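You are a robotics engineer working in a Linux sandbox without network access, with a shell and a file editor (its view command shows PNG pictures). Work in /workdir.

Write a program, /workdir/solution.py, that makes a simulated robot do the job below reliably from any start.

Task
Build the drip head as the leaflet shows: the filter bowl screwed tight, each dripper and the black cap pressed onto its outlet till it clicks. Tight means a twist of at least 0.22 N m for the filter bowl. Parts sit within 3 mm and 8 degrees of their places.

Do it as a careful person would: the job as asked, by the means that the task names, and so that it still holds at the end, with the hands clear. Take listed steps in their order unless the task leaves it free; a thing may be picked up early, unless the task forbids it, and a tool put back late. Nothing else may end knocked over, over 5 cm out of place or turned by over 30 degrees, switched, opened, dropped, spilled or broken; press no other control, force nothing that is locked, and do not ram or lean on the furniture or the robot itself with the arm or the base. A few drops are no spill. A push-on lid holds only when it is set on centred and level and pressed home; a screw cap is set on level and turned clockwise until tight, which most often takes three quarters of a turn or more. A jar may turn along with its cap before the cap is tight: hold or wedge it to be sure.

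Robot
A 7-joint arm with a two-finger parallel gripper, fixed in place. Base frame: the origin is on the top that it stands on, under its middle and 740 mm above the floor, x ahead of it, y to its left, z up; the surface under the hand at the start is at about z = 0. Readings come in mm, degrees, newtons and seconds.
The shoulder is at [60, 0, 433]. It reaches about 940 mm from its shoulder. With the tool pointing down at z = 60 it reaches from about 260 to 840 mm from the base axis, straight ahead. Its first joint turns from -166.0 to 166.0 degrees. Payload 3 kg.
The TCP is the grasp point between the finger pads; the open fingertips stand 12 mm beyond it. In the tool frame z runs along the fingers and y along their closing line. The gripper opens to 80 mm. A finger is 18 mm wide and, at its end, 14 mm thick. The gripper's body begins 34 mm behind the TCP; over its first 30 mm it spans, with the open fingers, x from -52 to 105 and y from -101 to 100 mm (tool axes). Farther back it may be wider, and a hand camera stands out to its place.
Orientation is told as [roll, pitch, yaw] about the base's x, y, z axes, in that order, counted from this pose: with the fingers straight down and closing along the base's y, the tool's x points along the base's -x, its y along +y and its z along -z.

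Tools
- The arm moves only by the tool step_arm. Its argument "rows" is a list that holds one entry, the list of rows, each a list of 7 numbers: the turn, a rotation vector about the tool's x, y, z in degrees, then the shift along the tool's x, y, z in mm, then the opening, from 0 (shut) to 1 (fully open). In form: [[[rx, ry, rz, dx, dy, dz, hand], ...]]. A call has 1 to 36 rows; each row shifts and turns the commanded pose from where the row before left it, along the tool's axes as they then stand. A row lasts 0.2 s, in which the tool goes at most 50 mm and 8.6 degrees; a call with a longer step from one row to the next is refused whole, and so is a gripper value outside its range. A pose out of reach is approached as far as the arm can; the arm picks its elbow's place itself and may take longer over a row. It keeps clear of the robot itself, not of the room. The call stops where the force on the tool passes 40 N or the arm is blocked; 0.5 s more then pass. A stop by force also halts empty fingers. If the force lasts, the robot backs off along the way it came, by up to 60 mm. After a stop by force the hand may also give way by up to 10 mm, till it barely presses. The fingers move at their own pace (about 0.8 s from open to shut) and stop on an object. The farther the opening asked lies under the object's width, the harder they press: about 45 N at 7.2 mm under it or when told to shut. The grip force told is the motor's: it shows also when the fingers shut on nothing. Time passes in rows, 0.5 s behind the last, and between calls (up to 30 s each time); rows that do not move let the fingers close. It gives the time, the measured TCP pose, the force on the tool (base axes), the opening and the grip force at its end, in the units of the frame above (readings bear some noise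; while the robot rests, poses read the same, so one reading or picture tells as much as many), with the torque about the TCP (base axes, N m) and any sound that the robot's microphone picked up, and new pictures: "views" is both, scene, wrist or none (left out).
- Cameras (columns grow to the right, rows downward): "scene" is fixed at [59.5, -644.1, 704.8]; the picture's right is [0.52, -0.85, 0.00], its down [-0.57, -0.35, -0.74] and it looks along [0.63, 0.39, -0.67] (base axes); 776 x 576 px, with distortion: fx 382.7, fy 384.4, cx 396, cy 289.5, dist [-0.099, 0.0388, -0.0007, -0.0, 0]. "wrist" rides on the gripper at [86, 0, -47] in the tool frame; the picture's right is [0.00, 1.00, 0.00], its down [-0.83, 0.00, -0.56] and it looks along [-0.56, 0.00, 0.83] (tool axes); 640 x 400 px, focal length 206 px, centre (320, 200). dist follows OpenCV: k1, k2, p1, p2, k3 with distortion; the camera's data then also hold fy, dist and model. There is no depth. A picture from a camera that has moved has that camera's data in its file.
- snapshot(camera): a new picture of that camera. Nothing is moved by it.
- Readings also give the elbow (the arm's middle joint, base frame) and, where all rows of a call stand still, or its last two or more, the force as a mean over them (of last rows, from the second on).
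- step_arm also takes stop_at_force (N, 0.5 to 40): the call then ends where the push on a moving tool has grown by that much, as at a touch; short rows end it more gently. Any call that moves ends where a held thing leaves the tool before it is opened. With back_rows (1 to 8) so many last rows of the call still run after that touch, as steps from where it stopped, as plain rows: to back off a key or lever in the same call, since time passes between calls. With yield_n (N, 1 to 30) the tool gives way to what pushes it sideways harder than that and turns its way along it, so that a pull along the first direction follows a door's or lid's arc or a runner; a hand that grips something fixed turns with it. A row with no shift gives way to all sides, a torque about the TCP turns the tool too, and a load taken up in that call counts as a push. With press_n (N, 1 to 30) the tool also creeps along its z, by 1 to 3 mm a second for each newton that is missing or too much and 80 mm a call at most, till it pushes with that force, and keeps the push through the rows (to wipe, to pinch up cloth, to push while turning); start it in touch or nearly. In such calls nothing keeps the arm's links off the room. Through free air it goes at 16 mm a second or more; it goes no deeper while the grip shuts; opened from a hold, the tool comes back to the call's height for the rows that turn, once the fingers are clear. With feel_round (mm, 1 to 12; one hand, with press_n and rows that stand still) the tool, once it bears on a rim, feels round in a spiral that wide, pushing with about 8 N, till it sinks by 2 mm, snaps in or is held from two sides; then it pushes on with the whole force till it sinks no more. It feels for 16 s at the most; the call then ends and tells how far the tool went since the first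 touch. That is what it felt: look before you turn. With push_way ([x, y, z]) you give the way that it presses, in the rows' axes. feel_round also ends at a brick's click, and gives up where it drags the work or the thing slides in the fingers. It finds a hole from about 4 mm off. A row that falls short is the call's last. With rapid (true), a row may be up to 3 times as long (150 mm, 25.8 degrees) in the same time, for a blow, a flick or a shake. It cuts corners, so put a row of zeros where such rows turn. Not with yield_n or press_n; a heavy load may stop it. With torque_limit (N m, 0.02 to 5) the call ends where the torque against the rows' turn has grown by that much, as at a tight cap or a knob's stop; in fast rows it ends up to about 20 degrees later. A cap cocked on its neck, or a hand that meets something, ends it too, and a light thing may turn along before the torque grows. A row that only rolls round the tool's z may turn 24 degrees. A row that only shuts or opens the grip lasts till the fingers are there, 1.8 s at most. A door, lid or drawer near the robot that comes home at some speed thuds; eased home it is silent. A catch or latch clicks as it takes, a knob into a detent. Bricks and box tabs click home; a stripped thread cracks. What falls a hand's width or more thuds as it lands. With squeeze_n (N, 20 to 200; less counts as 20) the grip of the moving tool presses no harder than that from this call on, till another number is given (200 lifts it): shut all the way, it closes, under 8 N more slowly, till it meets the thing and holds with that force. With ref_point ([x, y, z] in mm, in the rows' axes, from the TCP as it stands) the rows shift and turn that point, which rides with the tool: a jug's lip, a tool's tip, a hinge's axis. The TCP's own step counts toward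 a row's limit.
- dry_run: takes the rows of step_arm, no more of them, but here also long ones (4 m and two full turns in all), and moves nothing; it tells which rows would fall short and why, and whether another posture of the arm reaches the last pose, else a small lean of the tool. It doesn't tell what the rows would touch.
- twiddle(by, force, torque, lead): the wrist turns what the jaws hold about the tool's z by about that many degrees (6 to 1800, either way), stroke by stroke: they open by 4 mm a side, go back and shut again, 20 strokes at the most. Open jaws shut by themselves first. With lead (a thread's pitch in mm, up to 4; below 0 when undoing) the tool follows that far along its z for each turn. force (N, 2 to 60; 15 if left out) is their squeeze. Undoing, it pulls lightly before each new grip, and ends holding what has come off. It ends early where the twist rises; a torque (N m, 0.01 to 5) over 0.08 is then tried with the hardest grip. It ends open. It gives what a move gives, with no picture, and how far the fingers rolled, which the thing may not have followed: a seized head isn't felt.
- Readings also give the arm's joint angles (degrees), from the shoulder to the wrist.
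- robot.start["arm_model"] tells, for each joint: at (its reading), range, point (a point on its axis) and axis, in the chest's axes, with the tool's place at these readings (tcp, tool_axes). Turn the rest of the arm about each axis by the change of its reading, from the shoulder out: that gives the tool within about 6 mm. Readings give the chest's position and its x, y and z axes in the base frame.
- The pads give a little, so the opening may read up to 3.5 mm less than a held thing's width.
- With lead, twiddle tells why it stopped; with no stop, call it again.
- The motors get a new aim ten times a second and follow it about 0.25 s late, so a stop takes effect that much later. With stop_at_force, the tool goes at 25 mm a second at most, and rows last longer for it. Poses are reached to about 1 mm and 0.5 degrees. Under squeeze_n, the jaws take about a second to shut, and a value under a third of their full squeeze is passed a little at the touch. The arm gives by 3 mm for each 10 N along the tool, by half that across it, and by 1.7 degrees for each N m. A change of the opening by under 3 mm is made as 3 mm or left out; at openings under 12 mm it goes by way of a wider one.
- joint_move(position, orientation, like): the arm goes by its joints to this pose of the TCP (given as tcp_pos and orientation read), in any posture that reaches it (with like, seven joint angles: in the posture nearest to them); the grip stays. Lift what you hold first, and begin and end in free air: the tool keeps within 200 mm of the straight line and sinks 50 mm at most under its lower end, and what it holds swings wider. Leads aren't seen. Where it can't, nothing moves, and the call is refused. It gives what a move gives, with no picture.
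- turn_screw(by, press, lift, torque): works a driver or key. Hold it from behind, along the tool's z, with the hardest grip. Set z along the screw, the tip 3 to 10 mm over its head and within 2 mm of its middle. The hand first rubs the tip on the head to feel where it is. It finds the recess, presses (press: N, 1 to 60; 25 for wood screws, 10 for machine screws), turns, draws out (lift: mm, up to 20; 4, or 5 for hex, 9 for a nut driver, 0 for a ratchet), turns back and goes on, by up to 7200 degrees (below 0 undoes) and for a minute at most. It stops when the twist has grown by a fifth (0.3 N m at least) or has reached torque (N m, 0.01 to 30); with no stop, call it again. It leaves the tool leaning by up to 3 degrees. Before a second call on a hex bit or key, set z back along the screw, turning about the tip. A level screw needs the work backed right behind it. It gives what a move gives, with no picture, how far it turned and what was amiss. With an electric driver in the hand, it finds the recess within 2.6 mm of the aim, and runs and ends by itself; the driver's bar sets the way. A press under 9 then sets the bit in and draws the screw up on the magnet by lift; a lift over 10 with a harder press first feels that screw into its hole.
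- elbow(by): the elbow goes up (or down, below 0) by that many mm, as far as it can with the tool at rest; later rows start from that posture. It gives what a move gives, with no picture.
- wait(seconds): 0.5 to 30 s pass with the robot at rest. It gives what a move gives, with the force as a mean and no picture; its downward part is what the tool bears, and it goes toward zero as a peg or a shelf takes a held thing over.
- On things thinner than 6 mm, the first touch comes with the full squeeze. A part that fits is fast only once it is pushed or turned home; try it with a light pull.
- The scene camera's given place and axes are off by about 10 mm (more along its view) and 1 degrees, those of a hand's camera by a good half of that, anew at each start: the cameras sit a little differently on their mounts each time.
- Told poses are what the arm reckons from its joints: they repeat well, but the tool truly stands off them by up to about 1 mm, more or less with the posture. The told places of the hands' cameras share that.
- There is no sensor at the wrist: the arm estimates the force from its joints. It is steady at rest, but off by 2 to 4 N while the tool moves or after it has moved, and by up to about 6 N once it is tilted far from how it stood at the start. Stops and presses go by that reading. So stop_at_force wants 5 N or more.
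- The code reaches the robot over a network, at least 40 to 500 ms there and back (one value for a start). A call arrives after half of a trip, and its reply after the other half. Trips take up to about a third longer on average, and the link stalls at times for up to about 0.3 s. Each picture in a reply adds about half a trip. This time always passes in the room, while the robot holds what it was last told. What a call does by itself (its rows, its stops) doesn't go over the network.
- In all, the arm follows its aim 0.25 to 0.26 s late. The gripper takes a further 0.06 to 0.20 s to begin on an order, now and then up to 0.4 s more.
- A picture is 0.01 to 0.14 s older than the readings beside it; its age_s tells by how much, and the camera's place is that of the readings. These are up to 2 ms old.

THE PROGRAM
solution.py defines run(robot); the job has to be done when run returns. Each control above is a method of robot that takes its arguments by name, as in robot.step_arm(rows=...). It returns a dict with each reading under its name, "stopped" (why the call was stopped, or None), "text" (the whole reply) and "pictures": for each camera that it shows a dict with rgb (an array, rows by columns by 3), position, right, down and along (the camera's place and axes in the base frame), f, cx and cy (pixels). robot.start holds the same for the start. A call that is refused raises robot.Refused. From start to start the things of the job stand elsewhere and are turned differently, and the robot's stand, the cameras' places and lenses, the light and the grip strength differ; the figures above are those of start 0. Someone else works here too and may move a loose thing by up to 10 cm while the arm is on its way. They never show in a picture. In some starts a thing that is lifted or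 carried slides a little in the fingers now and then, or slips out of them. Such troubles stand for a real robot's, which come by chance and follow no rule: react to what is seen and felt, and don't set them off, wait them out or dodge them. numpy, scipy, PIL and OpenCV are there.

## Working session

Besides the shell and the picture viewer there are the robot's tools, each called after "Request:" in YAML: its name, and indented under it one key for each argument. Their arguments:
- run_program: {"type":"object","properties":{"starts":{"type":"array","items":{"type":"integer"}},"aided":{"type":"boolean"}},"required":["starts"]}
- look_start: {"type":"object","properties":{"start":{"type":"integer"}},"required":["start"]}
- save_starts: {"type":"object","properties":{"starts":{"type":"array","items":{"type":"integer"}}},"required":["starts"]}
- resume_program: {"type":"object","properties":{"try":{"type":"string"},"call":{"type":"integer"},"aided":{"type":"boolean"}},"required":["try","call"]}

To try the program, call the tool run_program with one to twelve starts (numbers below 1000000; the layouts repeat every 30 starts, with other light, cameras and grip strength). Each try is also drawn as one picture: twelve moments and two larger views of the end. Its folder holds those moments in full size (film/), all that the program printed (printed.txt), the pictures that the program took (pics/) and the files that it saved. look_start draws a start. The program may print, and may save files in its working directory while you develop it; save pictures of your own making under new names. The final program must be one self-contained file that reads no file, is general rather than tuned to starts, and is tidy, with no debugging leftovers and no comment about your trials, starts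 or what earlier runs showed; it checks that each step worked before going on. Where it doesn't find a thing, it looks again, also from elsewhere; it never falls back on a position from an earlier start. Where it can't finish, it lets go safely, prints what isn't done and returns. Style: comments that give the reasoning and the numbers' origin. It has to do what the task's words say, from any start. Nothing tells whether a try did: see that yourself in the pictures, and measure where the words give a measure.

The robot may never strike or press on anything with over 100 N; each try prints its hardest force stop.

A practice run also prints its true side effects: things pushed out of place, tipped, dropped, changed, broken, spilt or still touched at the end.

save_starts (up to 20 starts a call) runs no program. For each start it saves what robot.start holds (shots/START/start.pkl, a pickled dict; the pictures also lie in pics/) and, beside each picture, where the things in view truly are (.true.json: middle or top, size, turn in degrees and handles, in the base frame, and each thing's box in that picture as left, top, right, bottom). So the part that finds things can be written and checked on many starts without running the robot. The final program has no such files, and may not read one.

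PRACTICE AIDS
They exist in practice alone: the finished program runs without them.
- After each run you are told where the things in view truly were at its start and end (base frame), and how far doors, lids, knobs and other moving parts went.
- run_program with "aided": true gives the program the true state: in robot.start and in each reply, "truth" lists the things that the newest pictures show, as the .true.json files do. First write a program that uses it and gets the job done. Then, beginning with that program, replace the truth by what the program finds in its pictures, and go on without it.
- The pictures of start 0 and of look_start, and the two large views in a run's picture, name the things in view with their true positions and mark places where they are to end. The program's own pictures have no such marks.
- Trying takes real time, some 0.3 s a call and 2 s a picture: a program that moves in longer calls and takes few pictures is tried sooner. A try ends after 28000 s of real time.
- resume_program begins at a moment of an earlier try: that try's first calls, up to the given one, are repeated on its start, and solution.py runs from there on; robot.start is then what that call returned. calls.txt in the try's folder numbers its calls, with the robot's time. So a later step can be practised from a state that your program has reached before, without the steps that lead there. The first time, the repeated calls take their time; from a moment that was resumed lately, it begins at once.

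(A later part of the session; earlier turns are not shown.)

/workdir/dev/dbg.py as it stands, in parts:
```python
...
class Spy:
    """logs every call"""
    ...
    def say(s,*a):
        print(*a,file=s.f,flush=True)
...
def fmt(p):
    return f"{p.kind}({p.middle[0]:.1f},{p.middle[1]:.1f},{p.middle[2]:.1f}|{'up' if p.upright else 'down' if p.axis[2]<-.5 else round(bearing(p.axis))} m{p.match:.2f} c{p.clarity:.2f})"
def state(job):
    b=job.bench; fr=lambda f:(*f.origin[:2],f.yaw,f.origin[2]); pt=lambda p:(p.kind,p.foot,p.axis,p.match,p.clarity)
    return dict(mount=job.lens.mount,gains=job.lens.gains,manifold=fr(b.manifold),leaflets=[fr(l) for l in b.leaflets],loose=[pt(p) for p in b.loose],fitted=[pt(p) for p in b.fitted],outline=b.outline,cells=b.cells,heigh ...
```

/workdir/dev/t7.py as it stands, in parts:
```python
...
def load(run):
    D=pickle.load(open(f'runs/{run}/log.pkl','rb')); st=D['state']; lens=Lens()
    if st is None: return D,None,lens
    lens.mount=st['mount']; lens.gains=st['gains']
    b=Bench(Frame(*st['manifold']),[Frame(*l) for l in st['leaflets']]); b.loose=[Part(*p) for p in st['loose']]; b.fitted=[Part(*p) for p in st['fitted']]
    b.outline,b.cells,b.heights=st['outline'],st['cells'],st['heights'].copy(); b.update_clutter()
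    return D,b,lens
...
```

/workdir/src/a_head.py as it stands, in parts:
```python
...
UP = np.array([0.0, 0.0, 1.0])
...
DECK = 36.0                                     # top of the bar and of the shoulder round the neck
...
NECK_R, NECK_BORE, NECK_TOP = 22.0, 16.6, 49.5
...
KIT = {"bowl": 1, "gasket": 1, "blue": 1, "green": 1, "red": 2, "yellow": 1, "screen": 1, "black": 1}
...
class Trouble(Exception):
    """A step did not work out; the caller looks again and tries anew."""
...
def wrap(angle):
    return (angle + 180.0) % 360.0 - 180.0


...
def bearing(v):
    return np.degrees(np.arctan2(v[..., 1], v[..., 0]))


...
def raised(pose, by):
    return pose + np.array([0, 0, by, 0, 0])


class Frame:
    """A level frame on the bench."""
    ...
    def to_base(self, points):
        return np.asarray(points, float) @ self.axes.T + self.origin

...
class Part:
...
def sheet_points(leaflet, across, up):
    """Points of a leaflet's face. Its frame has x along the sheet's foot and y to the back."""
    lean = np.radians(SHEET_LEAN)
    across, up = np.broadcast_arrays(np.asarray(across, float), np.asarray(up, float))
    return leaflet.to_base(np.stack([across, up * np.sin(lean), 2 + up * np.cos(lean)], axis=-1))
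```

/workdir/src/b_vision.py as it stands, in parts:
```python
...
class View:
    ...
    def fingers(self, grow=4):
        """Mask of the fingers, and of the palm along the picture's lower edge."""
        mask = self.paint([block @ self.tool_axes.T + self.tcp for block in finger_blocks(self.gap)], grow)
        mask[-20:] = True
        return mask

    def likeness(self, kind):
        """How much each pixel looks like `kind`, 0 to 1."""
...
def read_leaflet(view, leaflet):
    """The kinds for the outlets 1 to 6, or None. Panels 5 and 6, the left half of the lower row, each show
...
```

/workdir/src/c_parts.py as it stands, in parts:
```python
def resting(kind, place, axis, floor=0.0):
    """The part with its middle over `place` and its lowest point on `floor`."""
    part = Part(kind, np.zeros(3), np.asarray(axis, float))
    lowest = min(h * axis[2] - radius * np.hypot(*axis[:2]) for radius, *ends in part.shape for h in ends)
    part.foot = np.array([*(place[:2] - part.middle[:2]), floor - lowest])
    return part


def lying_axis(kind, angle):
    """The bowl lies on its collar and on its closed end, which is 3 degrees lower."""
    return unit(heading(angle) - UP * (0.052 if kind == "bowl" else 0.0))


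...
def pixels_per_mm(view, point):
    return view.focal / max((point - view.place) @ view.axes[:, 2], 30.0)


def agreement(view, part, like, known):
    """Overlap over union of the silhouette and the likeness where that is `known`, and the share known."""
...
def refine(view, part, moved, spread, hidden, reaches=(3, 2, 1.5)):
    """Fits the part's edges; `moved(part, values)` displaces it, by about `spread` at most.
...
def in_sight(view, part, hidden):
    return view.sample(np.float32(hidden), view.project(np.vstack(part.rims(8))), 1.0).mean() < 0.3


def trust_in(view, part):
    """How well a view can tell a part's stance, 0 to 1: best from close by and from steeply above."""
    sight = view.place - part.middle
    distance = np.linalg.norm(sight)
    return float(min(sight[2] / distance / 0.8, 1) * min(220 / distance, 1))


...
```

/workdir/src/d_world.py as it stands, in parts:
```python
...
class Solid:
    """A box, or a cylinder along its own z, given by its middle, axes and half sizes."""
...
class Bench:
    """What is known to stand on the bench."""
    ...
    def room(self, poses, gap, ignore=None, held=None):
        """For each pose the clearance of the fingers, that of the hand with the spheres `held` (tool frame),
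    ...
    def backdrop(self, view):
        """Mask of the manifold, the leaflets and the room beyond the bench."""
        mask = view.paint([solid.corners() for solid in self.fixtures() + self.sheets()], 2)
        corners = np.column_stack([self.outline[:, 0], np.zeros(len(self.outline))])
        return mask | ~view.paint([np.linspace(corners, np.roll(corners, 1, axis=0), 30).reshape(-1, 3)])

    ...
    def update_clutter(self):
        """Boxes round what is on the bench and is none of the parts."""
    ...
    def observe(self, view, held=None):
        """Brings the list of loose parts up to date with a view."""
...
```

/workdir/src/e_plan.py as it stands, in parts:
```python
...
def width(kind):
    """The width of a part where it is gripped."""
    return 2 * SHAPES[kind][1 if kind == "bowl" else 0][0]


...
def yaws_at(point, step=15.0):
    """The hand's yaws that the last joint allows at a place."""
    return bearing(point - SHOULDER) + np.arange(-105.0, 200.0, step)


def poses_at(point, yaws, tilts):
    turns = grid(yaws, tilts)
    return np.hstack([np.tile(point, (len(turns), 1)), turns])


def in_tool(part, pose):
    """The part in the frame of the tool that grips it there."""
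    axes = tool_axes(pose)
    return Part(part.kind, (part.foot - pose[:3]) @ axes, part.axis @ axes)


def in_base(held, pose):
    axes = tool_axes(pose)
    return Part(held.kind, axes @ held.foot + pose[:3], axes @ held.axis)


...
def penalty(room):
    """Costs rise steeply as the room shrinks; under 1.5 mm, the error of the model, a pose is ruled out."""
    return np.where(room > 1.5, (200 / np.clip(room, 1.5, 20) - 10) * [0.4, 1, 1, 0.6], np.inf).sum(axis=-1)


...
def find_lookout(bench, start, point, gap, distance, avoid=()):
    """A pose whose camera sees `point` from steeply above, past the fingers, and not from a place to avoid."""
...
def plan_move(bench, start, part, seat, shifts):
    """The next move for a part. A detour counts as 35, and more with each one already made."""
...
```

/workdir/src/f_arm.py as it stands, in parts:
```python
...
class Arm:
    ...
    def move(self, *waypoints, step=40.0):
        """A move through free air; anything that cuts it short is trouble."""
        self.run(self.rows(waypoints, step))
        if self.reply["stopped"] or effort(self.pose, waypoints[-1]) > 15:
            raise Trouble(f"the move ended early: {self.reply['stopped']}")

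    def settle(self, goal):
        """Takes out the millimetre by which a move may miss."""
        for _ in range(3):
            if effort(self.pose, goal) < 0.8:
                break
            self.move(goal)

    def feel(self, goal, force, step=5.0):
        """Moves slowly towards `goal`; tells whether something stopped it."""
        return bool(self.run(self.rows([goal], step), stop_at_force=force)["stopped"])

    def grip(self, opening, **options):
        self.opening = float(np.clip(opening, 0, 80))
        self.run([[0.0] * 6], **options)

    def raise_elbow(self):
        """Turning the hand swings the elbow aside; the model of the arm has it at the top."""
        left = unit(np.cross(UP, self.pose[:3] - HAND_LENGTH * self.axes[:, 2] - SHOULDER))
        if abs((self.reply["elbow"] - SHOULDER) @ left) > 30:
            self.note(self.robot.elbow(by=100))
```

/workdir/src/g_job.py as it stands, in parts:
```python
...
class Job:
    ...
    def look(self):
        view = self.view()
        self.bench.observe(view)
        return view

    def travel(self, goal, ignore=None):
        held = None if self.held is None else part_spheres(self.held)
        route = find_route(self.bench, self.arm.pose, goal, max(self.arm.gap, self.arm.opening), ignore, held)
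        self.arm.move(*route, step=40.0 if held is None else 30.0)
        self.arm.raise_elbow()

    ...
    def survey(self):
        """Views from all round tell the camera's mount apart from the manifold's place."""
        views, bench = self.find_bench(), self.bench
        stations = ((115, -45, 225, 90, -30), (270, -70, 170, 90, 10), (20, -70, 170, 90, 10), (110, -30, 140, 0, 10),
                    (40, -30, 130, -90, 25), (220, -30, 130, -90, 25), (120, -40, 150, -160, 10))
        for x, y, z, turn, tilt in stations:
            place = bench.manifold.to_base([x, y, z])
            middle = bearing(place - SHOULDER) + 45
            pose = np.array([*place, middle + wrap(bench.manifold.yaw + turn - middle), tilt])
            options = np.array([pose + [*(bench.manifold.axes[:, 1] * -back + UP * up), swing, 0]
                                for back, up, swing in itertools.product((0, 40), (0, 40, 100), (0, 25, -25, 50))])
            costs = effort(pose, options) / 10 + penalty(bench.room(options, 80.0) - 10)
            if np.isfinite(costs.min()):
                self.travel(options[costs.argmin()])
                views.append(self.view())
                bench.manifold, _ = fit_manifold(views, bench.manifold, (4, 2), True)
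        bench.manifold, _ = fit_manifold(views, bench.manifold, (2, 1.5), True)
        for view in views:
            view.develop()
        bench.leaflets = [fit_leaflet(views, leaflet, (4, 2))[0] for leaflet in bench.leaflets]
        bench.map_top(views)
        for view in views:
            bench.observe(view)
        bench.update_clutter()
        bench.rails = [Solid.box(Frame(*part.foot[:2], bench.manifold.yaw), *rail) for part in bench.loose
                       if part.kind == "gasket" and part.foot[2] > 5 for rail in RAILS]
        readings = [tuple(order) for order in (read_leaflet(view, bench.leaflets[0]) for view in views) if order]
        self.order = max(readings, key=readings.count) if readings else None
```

```bash
cd /workdir; cat src/b_vision.py
```

```text
# ------------------------------------------------------------------------------------------------ vision

def ramp(value, middle, width):
    return np.clip((value - middle) / width + 0.5, 0, 1)


class Lens:
    """What is learnt about the hand camera: the error of its mount and its colour cast."""

    def __init__(self):
        self.mount = np.zeros(6)    # turn (degrees) and shift, in the camera's axes
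        self.gains = np.ones(3)


class View:
    """One picture of the hand camera, with the colour maps made from it."""

    def __init__(self, picture, gap, lens):
        told = np.column_stack([picture["right"], picture["down"], picture["along"]])
        self.told_axes = Rotation.from_matrix(told).as_matrix()
        self.told_place = np.array(picture["position"], float)
        self.tool_axes = self.told_axes @ CAMERA_AXES.T
        self.tcp = self.told_place - self.tool_axes @ CAMERA_PLACE
        self.focal = picture["f"]
        self.centre = np.array([picture["cx"], picture["cy"]]) - 0.5
        self.raw, self.gap, self.lens = picture["rgb"], gap, lens
        self.size = self.raw.shape[:2]
        self.develop()

    def develop(self):
        """Applies what is known about the lens by now."""
        self.set_mount(self.lens.mount)
        self.rgb = cv2.GaussianBlur(self.raw.astype(np.float32), (0, 0), 0.7) * np.float32(self.lens.gains)
        self.hue, _, self.value = cv2.split(cv2.cvtColor(self.rgb, cv2.COLOR_RGB2HSV))
        self.chroma = self.value - self.rgb.min(axis=2)
        self.saturation = self.chroma / (self.value + 6)    # the 6 keeps grain in the dark from counting
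        self.light = self.rgb.mean(axis=2)
        self.warmth = self.rgb[..., 0] - self.rgb[..., 2]
        self.maps = {}

    def set_mount(self, mount):
        self.axes = self.told_axes @ Rotation.from_rotvec(mount[:3], degrees=True).as_matrix()
        self.place = self.told_place + self.told_axes @ mount[3:]

    def project(self, points):
        local = (points - self.place) @ self.axes
        return local[..., :2] / np.maximum(local[..., 2:], 1.0) * self.focal + self.centre

    def at_height(self, pixel, z):
        """Where a pixel's ray meets the level z; None if it looks over the horizon."""
        ray = self.axes @ np.append((np.asarray(pixel) - self.centre) / self.focal, 1.0)
        return self.place + ray * (z - self.place[2]) / ray[2] if ray[2] < -0.1 else None

    def sample(self, image, pixels, outside=0.0):
        return ndimage.map_coordinates(image, [pixels[..., 1], pixels[..., 0]], order=1, cval=outside)

    def paint(self, solids, grow=0):
        """Mask of convex solids, each given by its corners."""
        mask = np.zeros(self.size, np.uint8)
        for corners in solids:
            ahead = (corners - self.place) @ self.axes[:, 2] > 5
            if ahead.sum() > 2:
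                hull = cv2.convexHull(np.int32(np.round(self.project(corners[ahead]) * 8)))
                cv2.fillConvexPoly(mask, hull, 1, shift=3)
        return cv2.dilate(mask, np.ones((2 * grow + 1,) * 2, np.uint8)) > 0

    def fingers(self, grow=4):
        """Mask of the fingers, and of the palm along the picture's lower edge."""
        mask = self.paint([block @ self.tool_axes.T + self.tcp for block in finger_blocks(self.gap)], grow)
        mask[-20:] = True
        return mask

    def likeness(self, kind):
        """How much each pixel looks like `kind`, 0 to 1."""
        if kind not in self.maps:
            if kind in COLOURS:
                hue, width, least = COLOURS[kind]
                like = ramp(-abs(wrap(self.hue - hue)), -width, 6) * ramp(self.saturation, least, 0.16)
            elif kind == "wood":
                like = (ramp(-abs(self.hue - 36), -16, 6) * ramp(self.saturation, 0.15, 0.08)
                        * ramp(-self.saturation, -0.58, 0.08))
            elif kind == "paper":
                like = ramp(-self.saturation, -0.13, 0.08) * ramp(self.light, 75, 60)
            else:
                # The sides of cap and screen mirror the wood's colour, but are darker or paler than it.
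                wood = self.likeness("wood") + 1e-3
                shade, tint = (image * cv2.blur(wood, (131, 131)) / (cv2.blur(wood * image, (131, 131)) + 1e-6)
                               for image in (self.light, self.warmth / (self.value + 15)))
                if kind == "black":
                    like = np.maximum(ramp(-tint, -0.5, 0.2) * ramp(-shade, -0.95, 0.2), ramp(-shade, -0.45, 0.14))
                else:
                    like = np.maximum(ramp(-tint, -0.7, 0.2), ramp(-shade, -0.62, 0.16))
                like *= ramp(-tint, -1.1, 0.2) * ramp(self.warmth / (self.value + 15), -0.24, 0.08)
            self.maps[kind] = like.astype(np.float32)
        return self.maps[kind]


def edge_line(start, end, count, outward):
    """An edge is rows of [point, tangent, a direction that leads out of the thing]."""
    start, end = np.array(start, float), np.array(end, float)
    points = np.linspace(start, end, count + 2)[1:-1]
    return np.hstack([points, np.tile([*unit(end - start), *outward], (count, 1))])


def edge_ring(centre, axis, radius, count):
    ring = circle(axis, count)
    return np.hstack([centre + ring * radius, np.cross(axis, ring), ring])


def cylinder_outline(foot, axis, cylinder, eye, count):
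    """The edges of a cylinder that make its silhouette as seen from `eye`."""
    radius, low, high = cylinder
    edges = []
    for height, face in ((low, -axis), (high, axis)):
        rim = edge_ring(foot + axis * height, axis, radius, count)
        sight = eye - rim[:, :3]
        rim = rim[((sight * rim[:, 6:]).sum(axis=1) > 0) != (sight @ face > 0)]
        rim[:, 6:] += face
        edges.append(rim)
    across = eye - foot - axis * ((eye - foot) @ axis)
    cosine = radius / max(np.linalg.norm(across), 1e-6)
    if cosine < 1:
        for side in (-1, 1):
            normal = unit(across) * cosine + side * np.cross(axis, unit(across)) * np.sqrt(1 - cosine ** 2)
            line = foot + normal * radius
            edges.append(edge_line(line + axis * low, line + axis * high, count // 3, normal))
    return np.vstack(edges)


def find_edges(view, image, edges, reach, least, hidden):
    """Seeks each edge point across its edge, up to `reach` pixels, where `image` falls going outward.
    Returns which were found, their normals in the picture and the pixels where they were found."""
    pixels = view.project(edges[:, :3])
    tangent = view.project(edges[:, :3] + 0.1 * edges[:, 3:6]) - pixels
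    outward = view.project(edges[:, :3] + 0.1 * edges[:, 6:]) - pixels
    normal = unit(tangent[:, ::-1] * [1, -1])
    normal *= np.sign((normal * outward).sum(axis=1))[:, None]
    steps = np.arange(-reach - 1, reach + 1.01, 0.25)
    profile = view.sample(image, pixels[:, None] + normal[:, None] * steps[:, None], np.nan)
    fall, steps = np.nan_to_num(profile[:, :-8] - profile[:, 8:]), steps[4:-4]
    best = np.argmax(fall * np.exp(-0.5 * (steps / reach) ** 2), axis=1)
    peak = fall[np.arange(len(best)), best]
    weight = np.maximum(fall - 0.6 * peak[:, None], 0) * (abs(steps - steps[best][:, None]) < 2.1)
    targets = pixels + normal * ((weight * steps).sum(axis=1) / (weight.sum(axis=1) + 1e-9))[:, None]
    found = (peak > least) & (best > 0) & (best < len(steps) - 1)
    found &= (view.sample(hidden.astype(np.float32), pixels, 1.0) < 0.5)
    return found, normal, targets


def settle(values, misfit, prior, spread, scale):
    """One robust Gauss-Newton round: `misfit(values)` gives pixels, of which `scale` still count as good."""
    errors = misfit(values)
    slopes = np.column_stack([(misfit(values + 1e-3 * e) - errors) / 1e-3 for e in np.eye(len(values))])
    stiffness = np.diag(1.0 / np.square(spread))
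    step = np.zeros(len(values))
    for _ in range(8):
        weight = 1 / (1 + ((errors + slopes @ step) / scale) ** 2)
        step = -np.linalg.solve(slopes.T @ (slopes * weight[:, None]) + stiffness,
                                slopes.T @ (weight * errors) + stiffness @ (values - prior))
    return values + step, errors + slopes @ step


def moved_edges(edges, frame):
    return np.hstack([frame.to_base(edges[:, :3]), edges[:, 3:6] @ frame.axes.T, edges[:, 6:] @ frame.axes.T])


def manifold_edges(view, frame, rough):
    """The manifold's edges that the camera can see, in its own frame, each with the map that shows it."""
    eye = frame.to_local(view.place)
    (x0, y0, _), (x1, y1, top) = PLATE
    plate = []
    for start, end, outward in (((x0, y0), (x1, y0), (0, -1, 0)), ((x0, y1), (x1, y1), (0, 1, 0)),
                                ((x0, y0), (x0, y1), (-1, 0, 0)), ((x1, y0), (x1, y1), (1, 0, 0))):
        z = 0 if (eye - [*start, 0]) @ outward > 0 else top     # the near side shows its foot
        plate.append(edge_line((*start, z), (*end, z), 24 if outward[1] else 10, outward))
    brass = [cylinder_outline(np.array([x, 0, 0]), UP, (BARB_R, DECK, BARB_TOP), eye, 10) for x in OUTLETS]
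    groups = [(np.vstack(plate), -view.warmth), (np.vstack(brass), view.warmth)]
    if not rough:
        bright = [edge_ring(UP * PEG_TOP, UP, PEG_R, 20)]
        for x, angle in itertools.product(OUTLETS, range(0, 360, 90)):
            out, along = heading(angle) * LABEL_HALF, heading(angle + 90) * LABEL_HALF
            middle = np.array([x, LABEL_Y, LABEL_Z]) + out
            bright.append(edge_line(middle - along, middle + along, 3, unit(out)))
        groups += [(np.vstack(bright), view.light), (edge_ring(UP * NECK_TOP, UP, NECK_BORE, 28), -view.light)]
    for edges, image in groups:
        x, y, z = np.moveaxis(edges[:, None, :3] + unit(eye - edges[:, :3])[:, None]
                              * np.arange(3.0, 70.0, 3.0)[:, None], -1, 0)
        covered = (abs(y) < BAR[1][1]) & (x > INLET[0][0]) & (x < BAR[1][0]) & (z < DECK - 1)
        covered |= (np.hypot(x, y) < SHOULDER_R) & (z < DECK) | (np.hypot(x, y) < NECK_R) & (z < NECK_TOP - 3)
        yield edges[~covered.any(axis=1)], image


def fit_manifold(views, frame, reaches, calibrate, hidden=None):
    """Fits the manifold's place to the views and, with `calibrate`, the camera's mount along with it.
    Returns the frame and the number of edge points that agree with it to a pixel."""
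    lens = views[0].lens
    values = np.array([*frame.origin[:2], frame.yaw, frame.origin[2], *lens.mount])
    if calibrate:   # the spreads are the stated errors of the mount and of the arm's reckoning
        prior, spread = np.array([*values[:3], *np.zeros(7)]), [50, 50, 10, 0.3, 0.6, 0.6, 0.6, 8, 8, 8]
    else:
        prior, spread = values.copy(), [20, 20, 2, 0.3, *[1e-4] * 6]
    for reach in reaches:
        matches = []
        for view in views:
            view.set_mount(values[4:])
            mask = view.fingers() if hidden is None else view.fingers() | hidden
            for edges, image in manifold_edges(view, Frame(*values[:4]), rough=reach > 5):
                found, normal, target = find_edges(view, image, moved_edges(edges, Frame(*values[:4])),
                                                   reach, 7, mask)
                matches.append((view, edges[found, :3], normal[found], target[found]))

        def misfit(trial):
            for each in views:
                each.set_mount(trial[4:])
            place = Frame(*trial[:4])
            return np.concatenate([((seen.project(place.to_base(points)) - pixels) * normals).sum(axis=1)
                                   for seen, points, normals, pixels in matches])

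        values, errors = settle(values, misfit, prior, spread, 0.25 * reach)
    if calibrate:
        lens.mount = values[4:]
    for view in views:
        view.set_mount(lens.mount)
    return Frame(*values[:4]), int((abs(errors) < 1).sum())


def find_manifold(view):
    """Seeks a grey strip of the plate's size with wood on both sides. Things at its ends blur
    its length, so the edges are fitted from several shifts and both ways round. Returns as fit_manifold."""
    cell, cells = 4.0, 280
    steps = (np.arange(cells) - cells / 2) * cell
    across, along = np.meshgrid(steps, steps)
    best_score, best = 0.0, None
    wood = view.likeness("wood")
    grey = ramp(-view.warmth / (view.value + 6), -0.08, 0.1) * (view.saturation < 0.35) * ~view.fingers(15)
    maps = [view.sample(image, view.project(np.dstack([along + view.place[0], across + view.place[1],
                                                       0 * along + 12]))) for image in (grey, wood)]
    for angle in np.arange(0.0, 180.0, 2.0):
        turn = cv2.getRotationMatrix2D((cells / 2, cells / 2), -angle, 1.0)
        strip, bench = (cv2.warpAffine(np.float32(image), turn, (cells, cells)) for image in maps)
        strip, flank, end = cv2.blur(strip, (15, 89)), cv2.blur(bench, (3, 89)), cv2.blur(bench, (15, 3))
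        score = (strip ** 2 * np.roll(flank, 12, axis=1) * np.roll(flank, -12, axis=1)
                 * (1 + np.roll(end, 49, axis=0) + np.roll(end, -49, axis=0)) / 3)
        row, column = np.unravel_index(np.argmax(score), score.shape)
        if score[row, column] > best_score:
            best_score = score[row, column]
            middle = view.place * [1, 1, 0] + heading(angle) * steps[row] + heading(angle + 90) * steps[column]
            best = middle, angle
    if best_score < 0.2:
        return None, 0
    middle, angle = best
    frames = [Frame(*(middle - heading(yaw) * ((PLATE[0][0] + PLATE[1][0]) / 2 + shift))[:2], yaw)
              for yaw in (angle, angle + 180) for shift in range(-45, 46, 15)]
    return max((fit_manifold([view], frame, (6, 4, 3, 2), False) for frame in frames), key=lambda fit: fit[1])


def sheet_edges():
    """The foot and the two sides of a sheet, in its leaflet's frame."""
    level = Frame(0, 0, 0)
    left, right, top_left, top_right = sheet_points(level, [-SHEET_HALF, SHEET_HALF] * 2,
                                                    [0, 0, SHEET_LENGTH, SHEET_LENGTH])
    return np.vstack([edge_line(left, right, 24, unit(left - top_left)),
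                      edge_line(left, top_left, 12, (-1, 0, 0)), edge_line(right, top_right, 12, (1, 0, 0))])


def find_leaflets(views, manifold):
    """The leaflets that stand in the row behind the manifold; its own, the nearest, comes first."""
    edges = sheet_edges()
    inner, outer = edges[:, :3] - 5 * edges[:, 6:], edges[:, :3] + 7 * edges[:, 6:]
    places = grid(np.arange(-150, 850, 10), np.arange(30, 220, 7), (0,))
    votes = []
    for turn in np.arange(-27.0, 28.0, 3.0):
        axes = Frame(0, 0, manifold.yaw + turn).axes
        origins = manifold.to_base(places)[:, None]
        steps = []
        for view in views:
            paper = np.where(view.fingers(), np.nan, view.likeness("paper") * view.light)
            paper = np.pad(paper, 1, constant_values=np.nan)
            sides = [np.int32(view.project(origins + points @ axes.T) + 1.5) for points in (inner, outer)]
            within, beyond = (paper[np.clip(p[..., 1], 0, paper.shape[0] - 1), np.clip(p[..., 0], 0, paper.shape[1] - 1)]
                              for p in sides)
            steps.append(np.clip(np.nan_to_num(within - beyond) / 60, -0.3, 1))
        score = np.max(steps, axis=0).mean(axis=1) * 0.5 + np.mean(steps, axis=(0, 2)) * 0.5
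        votes += [(score[i], origins[i, 0], manifold.yaw + turn) for i in np.flatnonzero(score > 0.3)]
    leaflets = []
    for _, origin, yaw in sorted(votes, key=lambda vote: -vote[0]):
        if all(np.linalg.norm(origin - other.origin) > 1.8 * SHEET_HALF for other in leaflets):
            leaflets.append(fit_leaflet(views, Frame(*origin[:2], yaw), (5, 4, 3, 2))[0])
    centre = manifold.to_base([OUTLETS[1], 0, 0])
    return sorted(leaflets, key=lambda leaflet: np.linalg.norm(leaflet.origin - centre))


def fit_leaflet(views, leaflet, reaches):
    """Returns the leaflet's refined frame and the number of edge points that agree with it."""
    edges = sheet_edges()
    values = prior = np.array([*leaflet.origin[:2], leaflet.yaw])
    for reach in reaches:
        matches = [(view, *find_edges(view, view.likeness("paper") * view.light, moved_edges(edges, Frame(*values)),
                                      reach, 15, view.fingers())) for view in views]

        def misfit(trial):
            points = Frame(*trial).to_base(edges[:, :3])
            return np.concatenate([((view.project(points) - target) * normal).sum(axis=1)[found]
                                   for view, found, normal, target in matches])

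        values, errors = settle(values, misfit, prior, [30, 30, 5], 0.3 * reach)
    return Frame(*values), int((abs(errors) < 1.5).sum())


def paper_gains(view, leaflet):
    """Colour gains that make the blank paper of the first panel and the last two neutral."""
    spots = np.vstack([grid(range(-190, -110, 10), range(155, 185, 10)), grid(range(20, 190, 10), range(20, 50, 10))])
    pixels = view.project(sheet_points(leaflet, *spots.T))
    pixels = pixels[view.sample(view.fingers().astype(np.float32), pixels, 1.0) < 0.5]
    paper = np.median([view.sample(np.float32(view.raw[..., c]), pixels) for c in range(3)], axis=1)
    return np.clip(paper.mean() / paper, 0.8, 1.25)


def read_leaflet(view, leaflet):
    """The kinds for the outlets 1 to 6, or None. Panels 5 and 6, the left half of the lower row, each show
    three parts over their outlets, from left to right; a part is drawn about 12 mm wide there."""
    across, up = np.meshgrid(np.arange(-200.0, 0.0, 0.5), np.arange(56.0, 100.0, 0.5))
    pixels = view.project(sheet_points(leaflet, across, up))
    if view.sample(view.fingers().astype(np.float32), pixels, 1.0).max() > 0.5:
        return None
    red, green, blue = (view.sample(view.rgb[..., c], pixels) for c in range(3))
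    darkest = np.minimum(np.minimum(red, green), blue)
    ink = darkest < 0.5 * np.percentile(darkest, 80, axis=0)
    ink = ndimage.binary_opening(ndimage.binary_closing(ink, iterations=2), np.ones((11, 11)))
    labels, count = ndimage.label(ink)
    order = []
    for label in sorted(range(1, count + 1), key=lambda i: across[labels == i].mean()):
        colour = np.float32([np.median(channel[labels == label]) for channel in (red, green, blue)])
        hue, saturation, _ = cv2.cvtColor(colour[None, None], cv2.COLOR_RGB2HSV)[0, 0]
        tinted = min(("red", "yellow", "green", "blue"), key=lambda kind: abs(wrap(hue - COLOURS[kind][0])))
        order.append(tinted if saturation > 0.3 else "black")
    return order if len(order) == len(OUTLETS) else None
```

```bash
cd /workdir; cat src/c_parts.py; cat dev/dbg.py dev/e4.py dev/common.py dev/t7.py dev/sim.py dev/build.py; ls runs | tail -30
```

```text
def resting(kind, place, axis, floor=0.0):
    """The part with its middle over `place` and its lowest point on `floor`."""
    part = Part(kind, np.zeros(3), np.asarray(axis, float))
    lowest = min(h * axis[2] - radius * np.hypot(*axis[:2]) for radius, *ends in part.shape for h in ends)
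    part.foot = np.array([*(place[:2] - part.middle[:2]), floor - lowest])
    return part


def lying_axis(kind, angle):
    """The bowl lies on its collar and on its closed end, which is 3 degrees lower."""
    return unit(heading(angle) - UP * (0.052 if kind == "bowl" else 0.0))


def stances(kind, place, step):
    """The ways in which a part can rest at a place."""
    if kind == "gasket":
        return [resting(kind, place, UP, REST_TOP), resting(kind, place, UP)]
    turns = np.arange(0.0, 180.0 if len(SHAPES[kind]) == 1 else 360.0, step)
    axes = [UP, -UP] if kind == "bowl" else [UP]
    return [resting(kind, place, axis) for axis in axes + [lying_axis(kind, angle) for angle in turns]]


def silhouette(view, part, border):
    """The part's mask in a patch of the picture, a rim round it, and the patch's top left pixel."""
    outlines = [view.project(points) for points in part.rims()]
    corner = np.floor(np.vstack(outlines).min(axis=0)).astype(int) - border
    size = np.minimum(np.ceil(np.vstack(outlines).max(axis=0)).astype(int) + border - corner, 500)
    fine = np.zeros(size[::-1] * 3, np.uint8)

    def fill(outline, value):
        cv2.fillConvexPoly(fine, cv2.convexHull(np.int32((outline - corner) * 3 + 1.5)), value)

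    for outline in outlines:
        fill(outline, 255)
    if part.kind == "gasket":
        fill(view.project(part.middle + circle(part.axis, 24) * (GASKET_BORE - 0.5)), 0)
    mask = cv2.resize(fine, tuple(size), interpolation=cv2.INTER_AREA).astype(np.float32) / 255
    disc = cv2.getStructuringElement(cv2.MORPH_ELLIPSE, (2 * border - 1,) * 2)
    return mask, cv2.dilate(mask, disc) - mask, corner


def patch(image, corner, size, outside=0.0):
    return cv2.warpAffine(image, np.float32([[1, 0, -corner[0]], [0, 1, -corner[1]]]), tuple(size[::-1]),
                          flags=cv2.INTER_NEAREST, borderValue=outside)


def pixels_per_mm(view, point):
    return view.focal / max((point - view.place) @ view.axes[:, 2], 30.0)


def agreement(view, part, like, known):
    """Overlap over union of the silhouette and the likeness where that is `known`, and the share known."""
    mask, rim, corner = silhouette(view, part, int(3 + 5 * pixels_per_mm(view, part.middle)))
    like, known = patch(like, corner, mask.shape), patch(known, corner, mask.shape)
    overlap = (np.minimum(mask, like) * known).sum()
    union = (np.maximum(mask, like * (mask + rim)) * known).sum()
    return overlap / (union + 1e-6), (mask * known).sum() / (mask.sum() + 1e-6)


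def slide(view, part, evidence, radius):
    """Slides the part over the bench, up to `radius`, to where its silhouette gathers most evidence."""
    scale = pixels_per_mm(view, part.middle)
    mask, _, corner = silhouette(view, part, 2)
    reach = int(radius * scale) + 2
    gain = cv2.matchTemplate(patch(evidence, corner - reach, np.add(mask.shape, 2 * reach)), mask, cv2.TM_CCORR)
    near_best = gain >= gain.max() - 0.02 * abs(gain.max())
    row, column = np.unravel_index(np.argmax(gain), gain.shape)
    labels = ndimage.label(near_best)[0]
    shift = np.array(ndimage.center_of_mass(labels == labels[row, column]))[::-1] - reach
    place = view.at_height(view.project(part.middle) + shift, part.middle[2])
    return part if place is None else Part(part.kind, part.foot + place - part.middle, part.axis)


def contrast(view, part):
    """A map that is linear in the colours, high on the part and zero on wood in any shade."""
    if part.kind == "black":
        return -view.light - view.warmth
    if part.kind == "screen":
        return -view.warmth
    mask, _, corner = silhouette(view, part, 2)
    weight = mask * patch(view.likeness(part.kind), corner, mask.shape)
    colour = (patch(view.rgb, corner, mask.shape) * weight[..., None]).sum(axis=(0, 1))
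    wood = unit(np.array(WOOD))
    return view.rgb @ np.float32(unit(colour - wood * (colour @ wood)))


def part_edges(view, part):
    """The part's edges as the camera sees them, each with the map that shows it."""
    image = contrast(view, part)
    outlines = [cylinder_outline(part.foot, part.axis, cylinder, view.place, 36 if cylinder[0] > 5 else 12)
                for cylinder in part.shape]
    hulls = [cv2.convexHull(np.float32(view.project(points))) for points in part.rims()]
    for index, edges in enumerate(outlines):
        outer = [all(cv2.pointPolygonTest(hull, tuple(pixel), True) < -1 for hull in hulls[:index] + hulls[index + 1:])
                 for pixel in view.project(edges[:, :3])]
        yield edges[outer], image
    if part.kind == "screen" and part.upright:
        yield edge_ring(part.foot + part.axis * part.grip_length, part.axis, SCREEN_BORE, 36), -view.light


def refine(view, part, moved, spread, hidden, reaches=(3, 2, 1.5)):
    """Fits the part's edges; `moved(part, values)` displaces it, by about `spread` at most.
    Returns the part and the share of its edge points that agree."""
    values = np.zeros(len(spread))
    for reach in reaches:
        now = moved(part, values)
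        matches = [(edges, *find_edges(view, image, edges, reach, 6, hidden)) for edges, image in part_edges(view, now)]
        points, found, normals, pixels = (np.concatenate(column) for column in zip(*matches))

        def misfit(trial):
            then = moved(part, trial)
            turn = Rotation.from_rotvec(np.cross(now.axis, then.axis))
            placed = turn.apply(points[:, :3] - now.foot) + then.foot
            return ((view.project(placed) - pixels) * normals).sum(axis=1)[found]

        values, errors = settle(values, misfit, 0 * values, spread, 0.4 * reach)
    return moved(part, values), (abs(errors) < 1.2).sum() / len(found)


def shifted_on_bench(part, values):
    axis = Rotation.from_rotvec(UP * values[2], degrees=True).apply(part.axis)
    return Part(part.kind, part.middle + [*values[:2], 0] - axis * part.grip_length / 2, axis)


def fit_part(view, kind, place, backdrop, hidden):
    """The best stance of a part near `place`, or None. Pixels of the `backdrop`, the known things that may
    be before or behind the part, count only if they have the part's own colour."""
    like = view.likeness(kind)
    known = np.float32(~hidden & (~backdrop | (like > 0.5) & (kind in COLOURS)))
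    evidence = (2 * like - 1) * known
    trials = [slide(view, part, evidence, 8 + part.grip_length / 3) for part in stances(kind, place, 15.0)]
    trials.sort(key=lambda part: -agreement(view, part, like, known)[0])
    best = None
    for part in trials[:3]:
        part, _ = refine(view, slide(view, part, evidence, 3), shifted_on_bench, [3, 3, 10], known < 0.5)
        part.match, share = agreement(view, part, like, known)
        part.clarity = trust_in(view, part)
        if kind not in COLOURS and not part.upright:      # cap and screen lie only after a mishap
            part.match -= 0.1
        if share > 0.55 and (best is None or part.match > best.match):
            best = part
    return best


def seeds(view, kind, hidden):
    """Places on the bench where a patch of the kind's colour and of about its size is seen."""
    sample = stances(kind, np.zeros(3), 360.0)[0]
    _, _, stats, centres = cv2.connectedComponentsWithStats(np.uint8((view.likeness(kind) > 0.5) & ~hidden))
    area = 700.0 if kind == "gasket" else 2 * sample.shape[0][0] * sample.grip_length
    for (*_, pixels), centre in zip(stats[1:], centres[1:]):
        place = view.at_height(centre, sample.middle[2]) if pixels > 15 else None
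        if place is not None and 0.2 < pixels / pixels_per_mm(view, place) ** 2 / area < 5:
            yield place


def in_sight(view, part, hidden):
    return view.sample(np.float32(hidden), view.project(np.vstack(part.rims(8))), 1.0).mean() < 0.3


def trust_in(view, part):
    """How well a view can tell a part's stance, 0 to 1: best from close by and from steeply above."""
    sight = view.place - part.middle
    distance = np.linalg.norm(sight)
    return float(min(sight[2] / distance / 0.8, 1) * min(220 / distance, 1))


def trust(part):
    return part.match * part.clarity
import pickle, time, traceback
NAMES={'filter screen':'screen','rubber gasket':'gasket','filter bowl':'bowl','blanking cap':'black','blue dripper':'blue','red dripper':'red','green dripper':'green','yellow dripper':'yellow'}
class Spy:
    """logs every call"""
    def __init__(s, robot):
        s.r=robot; s.start=robot.start; s.Refused=robot.Refused; s.n=0; s.log=[]; s.f=open('log.txt','w'); s.last=robot.start; s.t0=time.process_time()
    def say(s,*a):
        print(*a,file=s.f,flush=True)
    def __getattr__(s,name):
        def call(**kw):
            s.n+=1
            o=getattr(s.r,name)(**kw)
            if name=='snapshot':
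                s.log.append(dict(n=s.n,pic=o['pictures'][kw['camera']],cam=kw['camera'],truth=o.get('truth'),gap=s.last['finger_gap'],p=np.array(s.last['tcp_pos']),q=s.last['joint angles']))
                s.say(f'#{s.n} snap {len(s.log)-1}')
            elif name!='dry_run':
                s.last=o; k={a:b for a,b in kw.items() if a!='rows'}
                extra=[l for l in o['text'].split('\n') if not l.startswith(('clock','tcp_pos','orientation','ft_','finger_gap','grasp_f','joint','elbow','chest','truth'))]
                s.say(f'#{s.n} {name}',len(kw['rows'][0]) if 'rows' in kw else '',k or '',f"t{o['clock']}",o['tcp_pos'],o['orientation'],'F',o['ft_force'],'T',o['ft_torque'],'gap',o['finger_gap'],o['grasp_force'],'q',[round(x) for x in o['joint angles']],' | '.join(extra)[:400])
            return o
        return call
    def save(s,**k):
        pickle.dump(dict(log=s.log,**k),open('log.pkl','wb'))
def fmt(p):
    return f"{p.kind}({p.middle[0]:.1f},{p.middle[1]:.1f},{p.middle[2]:.1f}|{'up' if p.upright else 'down' if p.axis[2]<-.5 else round(bearing(p.axis))} m{p.match:.2f} c{p.clarity:.2f})"
def state(job):
    b=job.bench; fr=lambda f:(*f.origin[:2],f.yaw,f.origin[2]); pt=lambda p:(p.kind,p.foot,p.axis,p.match,p.clarity)
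    return dict(mount=job.lens.mount,gains=job.lens.gains,manifold=fr(b.manifold),leaflets=[fr(l) for l in b.leaflets],loose=[pt(p) for p in b.loose],fitted=[pt(p) for p in b.fitted],outline=b.outline,cells=b.cells,heights=b.heights.copy(),order=job.order,pose=job.arm.pose)
def run(robot):
    spy=Spy(robot); job=Job(spy); st=None
    try:
        job.survey(); st=state(job)
        print(job.order,job.lens.mount.round(1),len(job.bench.leaflets),len(job.bench.clutter),round(time.process_time()-spy.t0))
        spy.say(*[fmt(p) for p in job.bench.loose])
    except Exception: print(traceback.format_exc()[-600:])
    spy.save(state=st)
import pickle,time,sys,glob,os
exec(''.join(open(f).read() for f in sorted(glob.glob('/workdir/src/*.py'))))
NAMES={'filter screen':'screen','rubber gasket':'gasket','filter bowl':'bowl','blanking cap':'black','blue dripper':'blue','red dripper':'red','green dripper':'green','yellow dripper':'yellow'}
def true_part(t):
    k=NAMES[t['name']]; c=np.array(t['centre'],float)
    if t['tilt']<10: ax=UP
    else: ax=lying_axis(k,t['yaw']+(0. if k=='bowl' else 180.))
    return Part(k,c-ax*SHAPES[k][-1][2]/2,ax)
def tile(v,p,size=300,like=True):
    px=v.project(np.vstack(p.rims())); c=(px.min(0)+px.max(0))/2; h=np.ptp(px,axis=0).max()*0.75+4; s=size/2/h
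    M=np.float32([[s,0,size/2-s*c[0]],[0,s,size/2-s*c[1]]])
    a=cv2.warpAffine(np.ascontiguousarray(v.raw[...,::-1]),M,(size,size),flags=cv2.INTER_CUBIC)
    for e,_ in part_edges(v,p):
        for q in v.project(e[:,:3]): cv2.circle(a,tuple(np.int32((q-c)*s+size/2+.5)),1,(255,0,255),-1)
    if not like: return a
    b=cv2.cvtColor(np.uint8(cv2.warpAffine(v.likeness(p.kind),M,(size,size))*255),cv2.COLOR_GRAY2BGR)
    return np.hstack([a,cv2.resize(b,(size//2,size))])
def sheet(ims,cols,out='/workdir/dev/a.png'):
    ims=list(ims)
    while len(ims)%cols: ims.append(np.zeros_like(ims[0]))
    cv2.imwrite(out,np.vstack([np.hstack(ims[i:i+cols]) for i in range(0,len(ims),cols)]))
exec(open('dev/common.py').read())
def load(run):
    D=pickle.load(open(f'runs/{run}/log.pkl','rb')); st=D['state']; lens=Lens()
    if st is None: return D,None,lens
    lens.mount=st['mount']; lens.gains=st['gains']
    b=Bench(Frame(*st['manifold']),[Frame(*l) for l in st['leaflets']]); b.loose=[Part(*p) for p in st['loose']]; b.fitted=[Part(*p) for p in st['fitted']]
    b.outline,b.cells,b.heights=st['outline'],st['cells'],st['heights'].copy(); b.update_clutter()
    return D,b,lens
if __name__=='__main__':
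    D,b,lens=load('009_start0')
    ims=[]
    for l in D['log']:
        v=View(l['pic'],l['gap'],lens); im=np.ascontiguousarray(v.raw[...,::-1])
        for s in b.fixtures()+b.clutter+[x for p in b.loose for x in part_solids(p)]:
            c=s.corners()
            if ((c-v.place)@v.axes[:,2]>10).all(): cv2.polylines(im,[cv2.convexHull(np.int32(v.project(c)+.5))],True,(255,0,255),1)
        cs,_=cv2.findContours(np.uint8(v.fingers(0)),cv2.RETR_EXTERNAL,1); cv2.drawContours(im,cs,-1,(0,255,0),1)
        ims.append(im); print(read_leaflet(v,b.leaflets[0]))
    sheet(ims,3)
"""offline planner check with perfect outcomes"""
exec(open('/workdir/dev/common.py').read())
import json
def layout(s):
    T={}
    for f in glob.glob(f'/workdir/shots/{s}/pics/*.true.json'):
        for t in json.load(open(f))['things']: T[(t['name'],*t['centre'])]=t
    T=list(T.values()); g=[t for t in T if t['name']=='rubber gasket'][0]
    m=Frame(*Frame(*g['centre'][:2],g['yaw']).to_base([146,189,0])[:2],g['yaw'])
    ls=[Frame(*Frame(*t['centre'][:2],t['yaw']).to_base([0,-96.5,0])[:2],t['yaw']) for t in T if t['name']=='leaflet']
    ls=[l for l in ls if m.to_local(l.origin)[0]<400] or [Frame(*m.to_base([60,95,0])[:2],m.yaw-8)]
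    b=Bench(m,ls+[Frame(*m.to_base([635,111,0])[:2],m.yaw)])
    b.loose=[true_part(t) for t in T if t['name'] in NAMES]
    b.outline=cv2.convexHull(np.float32(m.to_base(grid((-235,720),(-278,160),(0,)))[:,:2]))
    b.clutter=[Solid.box(m,*x) for x in (((405,-130,0),(425,-110,44)),((465,-130,0),(545,-108,20)),((425,-235,0),(600,-160,32)),((470,-50,0),(650,50,60)))]
    b.rails=[Solid.box(Frame(*g['centre'][:2],m.yaw),*r) for r in RAILS]
    return b
def pose_s(p): return '['+' '.join(f'{x:.0f}' for x in p)+']'
def simulate(s,verbose=False,b=None):
    b=b or layout(s); m=b.manifold; pose=np.array([*m.to_base([100,-60,200]),m.yaw+90,10]); out=[]; t0=time.time()
    steps=[('gasket',0,36),('screen',0,36),('bowl',0,40)]+[(k,x,36) for k,x in zip(('blue','red','black','yellow','red','green'),OUTLETS)]
    for k,x,z in steps:
        seat=m.to_base([x,0,z]); part=[p for p in b.loose if p.kind==k][0]; shifts=0; txt=k+':'
        for n in range(6):
            try:
                pose=find_lookout(b,pose,part.middle,80,170)
                mv=plan_move(b,pose,part,seat,shifts)
                h=in_tool(part,mv.grasp)
                r0=find_route(b,pose,raised(mv.grasp,50),mv.gap)
                b.loose.remove(part)
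                r=find_route(b,raised(mv.grasp,20),raised(mv.put,25),width(k),None,part_spheres(h))
            except Trouble as e:
                txt+=f' FAIL({e})'
                if part in b.loose: b.loose.remove(part)
                break
            new=in_base(h,mv.put); pose=raised(mv.put,50)
            kindm='M' if mv.mounts else 'S' if mv.put[4]==mv.grasp[4] else 'T'
            txt+=f' {kindm}{mv.cost:.0f}/{mv.grasp[4]:.0f}'+(f'>{mv.put[4]:.0f}' if kindm=='T' else '')+f'^{r[0][2]:.0f}'
            if verbose: print(k,kindm,round(mv.cost),pose_s(mv.grasp),mv.gap,b.room(mv.grasp,mv.gap).round(),pose_s(mv.put),b.room(mv.put,width(k)+8).round(),[pose_s(w) for w in r])
            if mv.mounts: b.fitted.append(Part(k,seat,UP)); break
            shifts+=kindm=='S'
            part=resting(k,new.middle,UP if new.axis[2]>.7 else lying_axis(k,bearing(new.axis))); b.loose.append(part)
        out.append(txt)
    print(s,' | '.join(out),f'{time.time()-t0:.0f}s',flush=True)
if __name__=='__main__':
    a=[int(x) for x in sys.argv[1:]]
    for s in a: simulate(s,len(a)==1)
"""python3 dev/build.py [extra.py ...]  -> solution.py (src/*.py plus optional throw-away tail)"""
import sys,glob
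src=''.join(open(f).read() for f in sorted(glob.glob('/workdir/src/*.py')))
open('/workdir/solution.py','w').write(src+''.join('\n\n'+open(f).read() for f in sys.argv[1:]))
002_start1
004_start10
005_start6
006_start6
007_start6
008_start0
008_start1
008_start11
008_start12
008_start13
008_start2
008_start3
008_start4
008_start5
008_start7
008_start8
008_start9
009_start0
009_start10
009_start5
```

View /workdir/start0/pics/000_scene.png

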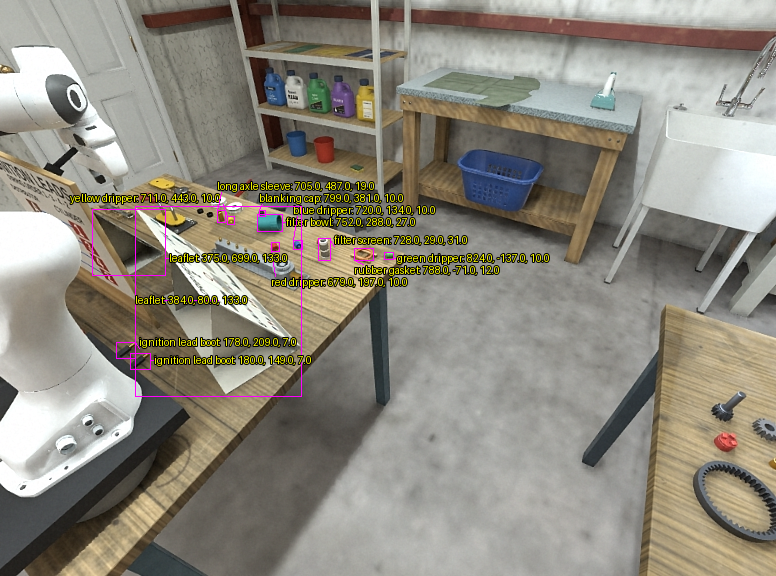

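```bash
cd /workdir; python3 - <<'E'
s=open('src/g_job.py').read()
i=s.index("        readings = [tuple(order)")
s=s[:i]+'''        self.order = self.read_order(views)

    def read_order(self, views):
        """The drawings are small, so only a close view from the front is trusted with their colours."""
        leaflet = self.bench.leaflets[0]
        panels = sheet_points(leaflet, -100.0, 78.0)
        for across, back in ((-100, 230), (-60, 200), (-130, 260), (-100, 300)):
            for view in sorted(views, key=lambda view: -pixels_per_mm(view, panels)):
                order = read_leaflet(view, leaflet) if pixels_per_mm(view, panels) > 0.6 else None
                if order and all(order.count(kind) == KIT[kind] for kind in order):
                    return order
            place = leaflet.to_base([across, -back + 86, 180])
            poses = poses_at(place, [yaw for yaw in yaws_at(place) if abs(wrap(yaw - leaflet.yaw - 90)) < 25], (-30, -15))
            self.travel(poses[penalty(self.bench.room(poses, self.arm.gap)).argmin()])
            views = [self.view()]
        raise Trouble("the leaflet could not be read")

    # --- handling one part

    def locate(self, kind):
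        """A loose part of that kind, as seen just now from close above. While none is known, the bench is
        searched from one end to the other."""
        tried = []
        sweep = itertools.cycle([(120, -130), (-110, -170), (340, -150), (110, 40), (-110, 0), (330, 30)])
        for _ in range(14):
            known = [part for part in self.bench.loose if part.kind == kind]
            if known:
                point, distance = max(known, key=trust).middle, 170.0
            else:
                point, distance = self.bench.manifold.to_base([*next(sweep), 0]), 240.0
            self.travel(find_lookout(self.bench, self.arm.pose, point, self.arm.gap, distance, tried))
            view = self.look()
            tried.append(view.place)
            for part in self.bench.loose:
                if (part.kind == kind and part.match > 0.65 and trust_in(view, part) > 0.75
                        and in_sight(view, part, view.fingers())):
                    return part
        raise Trouble(f"the {kind} part was not found")

    def pick(self, part, move):
        self.arm.grip(move.gap)
        self.travel(raised(move.grasp, 45))
        view = self.view()
        hidden = view.fingers()
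        now, _ = refine(view, part, shifted_on_bench, [2, 2, 5], hidden | self.bench.backdrop(view))
        match, _ = agreement(view, now, view.likeness(part.kind), np.float32(~hidden & ~self.bench.backdrop(view)))
        self.note("hover", fmt(part), fmt(now), round(match, 2))
        if match < 0.5:
            self.bench.observe(view)
            raise Trouble(f"the {part.kind} part has moved")
        grasp = move.grasp + [*(now.middle - part.middle), 0, 0]
        self.arm.move(raised(grasp, 22))
        if self.arm.feel(grasp, 10.0, 4.0):
            self.note("touched", self.arm.pose - grasp)
            if self.arm.pose[2] > grasp[2] + 3:
                raise Trouble(f"the hand met something over the {part.kind} part")
        self.arm.settle(grasp)
        if part.kind == "gasket":
            self.arm.grip(width(part.kind) - 2.5)
        else:
            self.arm.grip(0.0, squeeze_n=20.0 if part.kind == "screen" else 45.0)
        self.bench.loose.remove(part)
        self.held = in_tool(now, self.arm.pose)
        if not -5 < self.arm.gap - width(part.kind) < 2:
            raise Trouble(f"the {part.kind} part is not in the grip")
        self.arm.move(raised(self.arm.pose, 20))

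    def release(self, lift=50.0):
        part, self.held = in_base(self.held, self.arm.pose), None
        self.arm.grip(width(part.kind) + 10)
        self.arm.move(raised(self.arm.pose, lift))
        return part

    def put(self, pose):
        self.travel(raised(pose, 20))
        self.view()
        self.arm.move(raised(pose, 8))
        self.arm.feel(raised(pose, -0.5), 7.0, 1.5)
        part = self.release()
        axis = UP if part.axis[2] > 0.7 else lying_axis(part.kind, bearing(part.axis))
        self.bench.loose.append(resting(part.kind, part.middle, axis))

    def pose_for(self, foot, yaw):
        """The pose with that yaw in which the held part stands upright with its foot there."""
        tilt = np.degrees(np.arctan2(self.held.axis[0], -self.held.axis[2]))
        pose = np.array([0, 0, 0, yaw, tilt])
        pose[:3] = foot - in_base(self.held, pose).foot
        return pose

    def note(self, *words):
        self.robot.say(*words)
'''
open('src/g_job.py','w').write(s)
s=open('src/f_arm.py').read()
s=s.replace("@ left) > 30:","@ left) > 70:")
open('src/f_arm.py','w').write(s)
s=open('dev/dbg.py').read()
s=s.replace("    def save(s,**k):","""    def mark(s,job,name):
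        s.marks[name]=(s.n,state(job)); s.say('MARK',name,'call',s.n)
    def save(s,**k):
        k['marks']=s.marks""").replace("s.n=0;","s.n=0; s.marks={};")
s=s.replace("order=job.order,pose=job.arm.pose)","""order=job.order,pose=job.arm.pose,
        held=None if job.held is None else pt(job.held),rails=[(r.middle,r.axes,r.half) for r in b.rails],opening=job.arm.opening,reply={k:v for k,v in job.arm.reply.items() if k not in('pictures','truth','arm_model')})
def restore(spy):
    import base64,zlib
    n,st=pickle.loads(zlib.decompress(base64.b64decode(STATE))); spy.n=n; spy.start=spy.last=st['reply']; job=Job(spy)
    job.lens.mount=st['mount']; job.lens.gains=st['gains']
    b=job.bench=Bench(Frame(*st['manifold']),[Frame(*l) for l in st['leaflets']]); b.loose=[Part(*p) for p in st['loose']]; b.fitted=[Part(*p) for p in st['fitted']]
    b.outline,b.cells,b.heights=st['outline'],st['cells'],st['heights'].copy(); b.update_clutter(); b.rails=[Solid(*r) for r in st['rails']]
    job.order=st['order']; job.held=st['held'] and Part(*st['held']); job.arm.opening=st['opening']
    return job
def ps(p): return '['+' '.join(f'{x:.1f}' for x in p)+']'""")
open('dev/dbg.py','w').write(s)
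E
cat > dev/state.py <<'E'
"""python3 dev/state.py RUN MARK -> dev/st.py (embedded state for resume)"""
import sys,pickle,base64,zlib
D=pickle.load(open(f'/workdir/runs/{sys.argv[1]}/log.pkl','rb'))
m=D['marks'][sys.argv[2]]
open('/workdir/dev/st.py','w').write('STATE=%r\n'%base64.b64encode(zlib.compress(pickle.dumps(m))))
print('call',m[0])
E
cat > dev/e5.py <<'E'
def bring(job,spy,kind,seat):
    shifts=0
    for i in range(5):
        part=job.locate(kind); mv=plan_move(job.bench,job.arm.pose,part,seat,shifts)
        spy.say('PLAN',fmt(part),ps(mv.grasp),mv.gap,ps(mv.put),round(mv.cost),mv.mounts)
        job.pick(part,mv)
        if mv.mounts: return mv
        shifts+=mv.put[4]==mv.grasp[4]
        job.put(mv.put)
def run(robot):
    spy=Spy(robot); job=Job(spy); st=None
    try:
        job.survey(); st=state(job); spy.mark(job,'surveyed')
        print(job.order,job.lens.mount.round(1),len(job.bench.leaflets),len(job.bench.clutter),round(time.process_time()-spy.t0))
        spy.say(*[fmt(p) for p in job.bench.loose])
        m=job.bench.manifold
        mv=bring(job,spy,'gasket',m.to_base([0,0,DECK])); job.view()
        job.travel(job.pose_for(m.to_base([0,0,NECK_TOP+10]),mv.put[3])); job.arm.settle(job.pose_for(m.to_base([0,0,NECK_TOP+10]),mv.put[3])); job.view(); spy.mark(job,'gasket_hover')
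        job.arm.feel(job.pose_for(m.to_base([0,0,DECK+1]),mv.put[3]),7.,1.5); job.view()
        job.release(); job.view()
    except Exception: print(traceback.format_exc()[-600:])
    spy.save(state=st)
E
python3 dev/build.py dev/dbg.py dev/e5.py; python3 -c "import solution"
```

```text
(no output)
```

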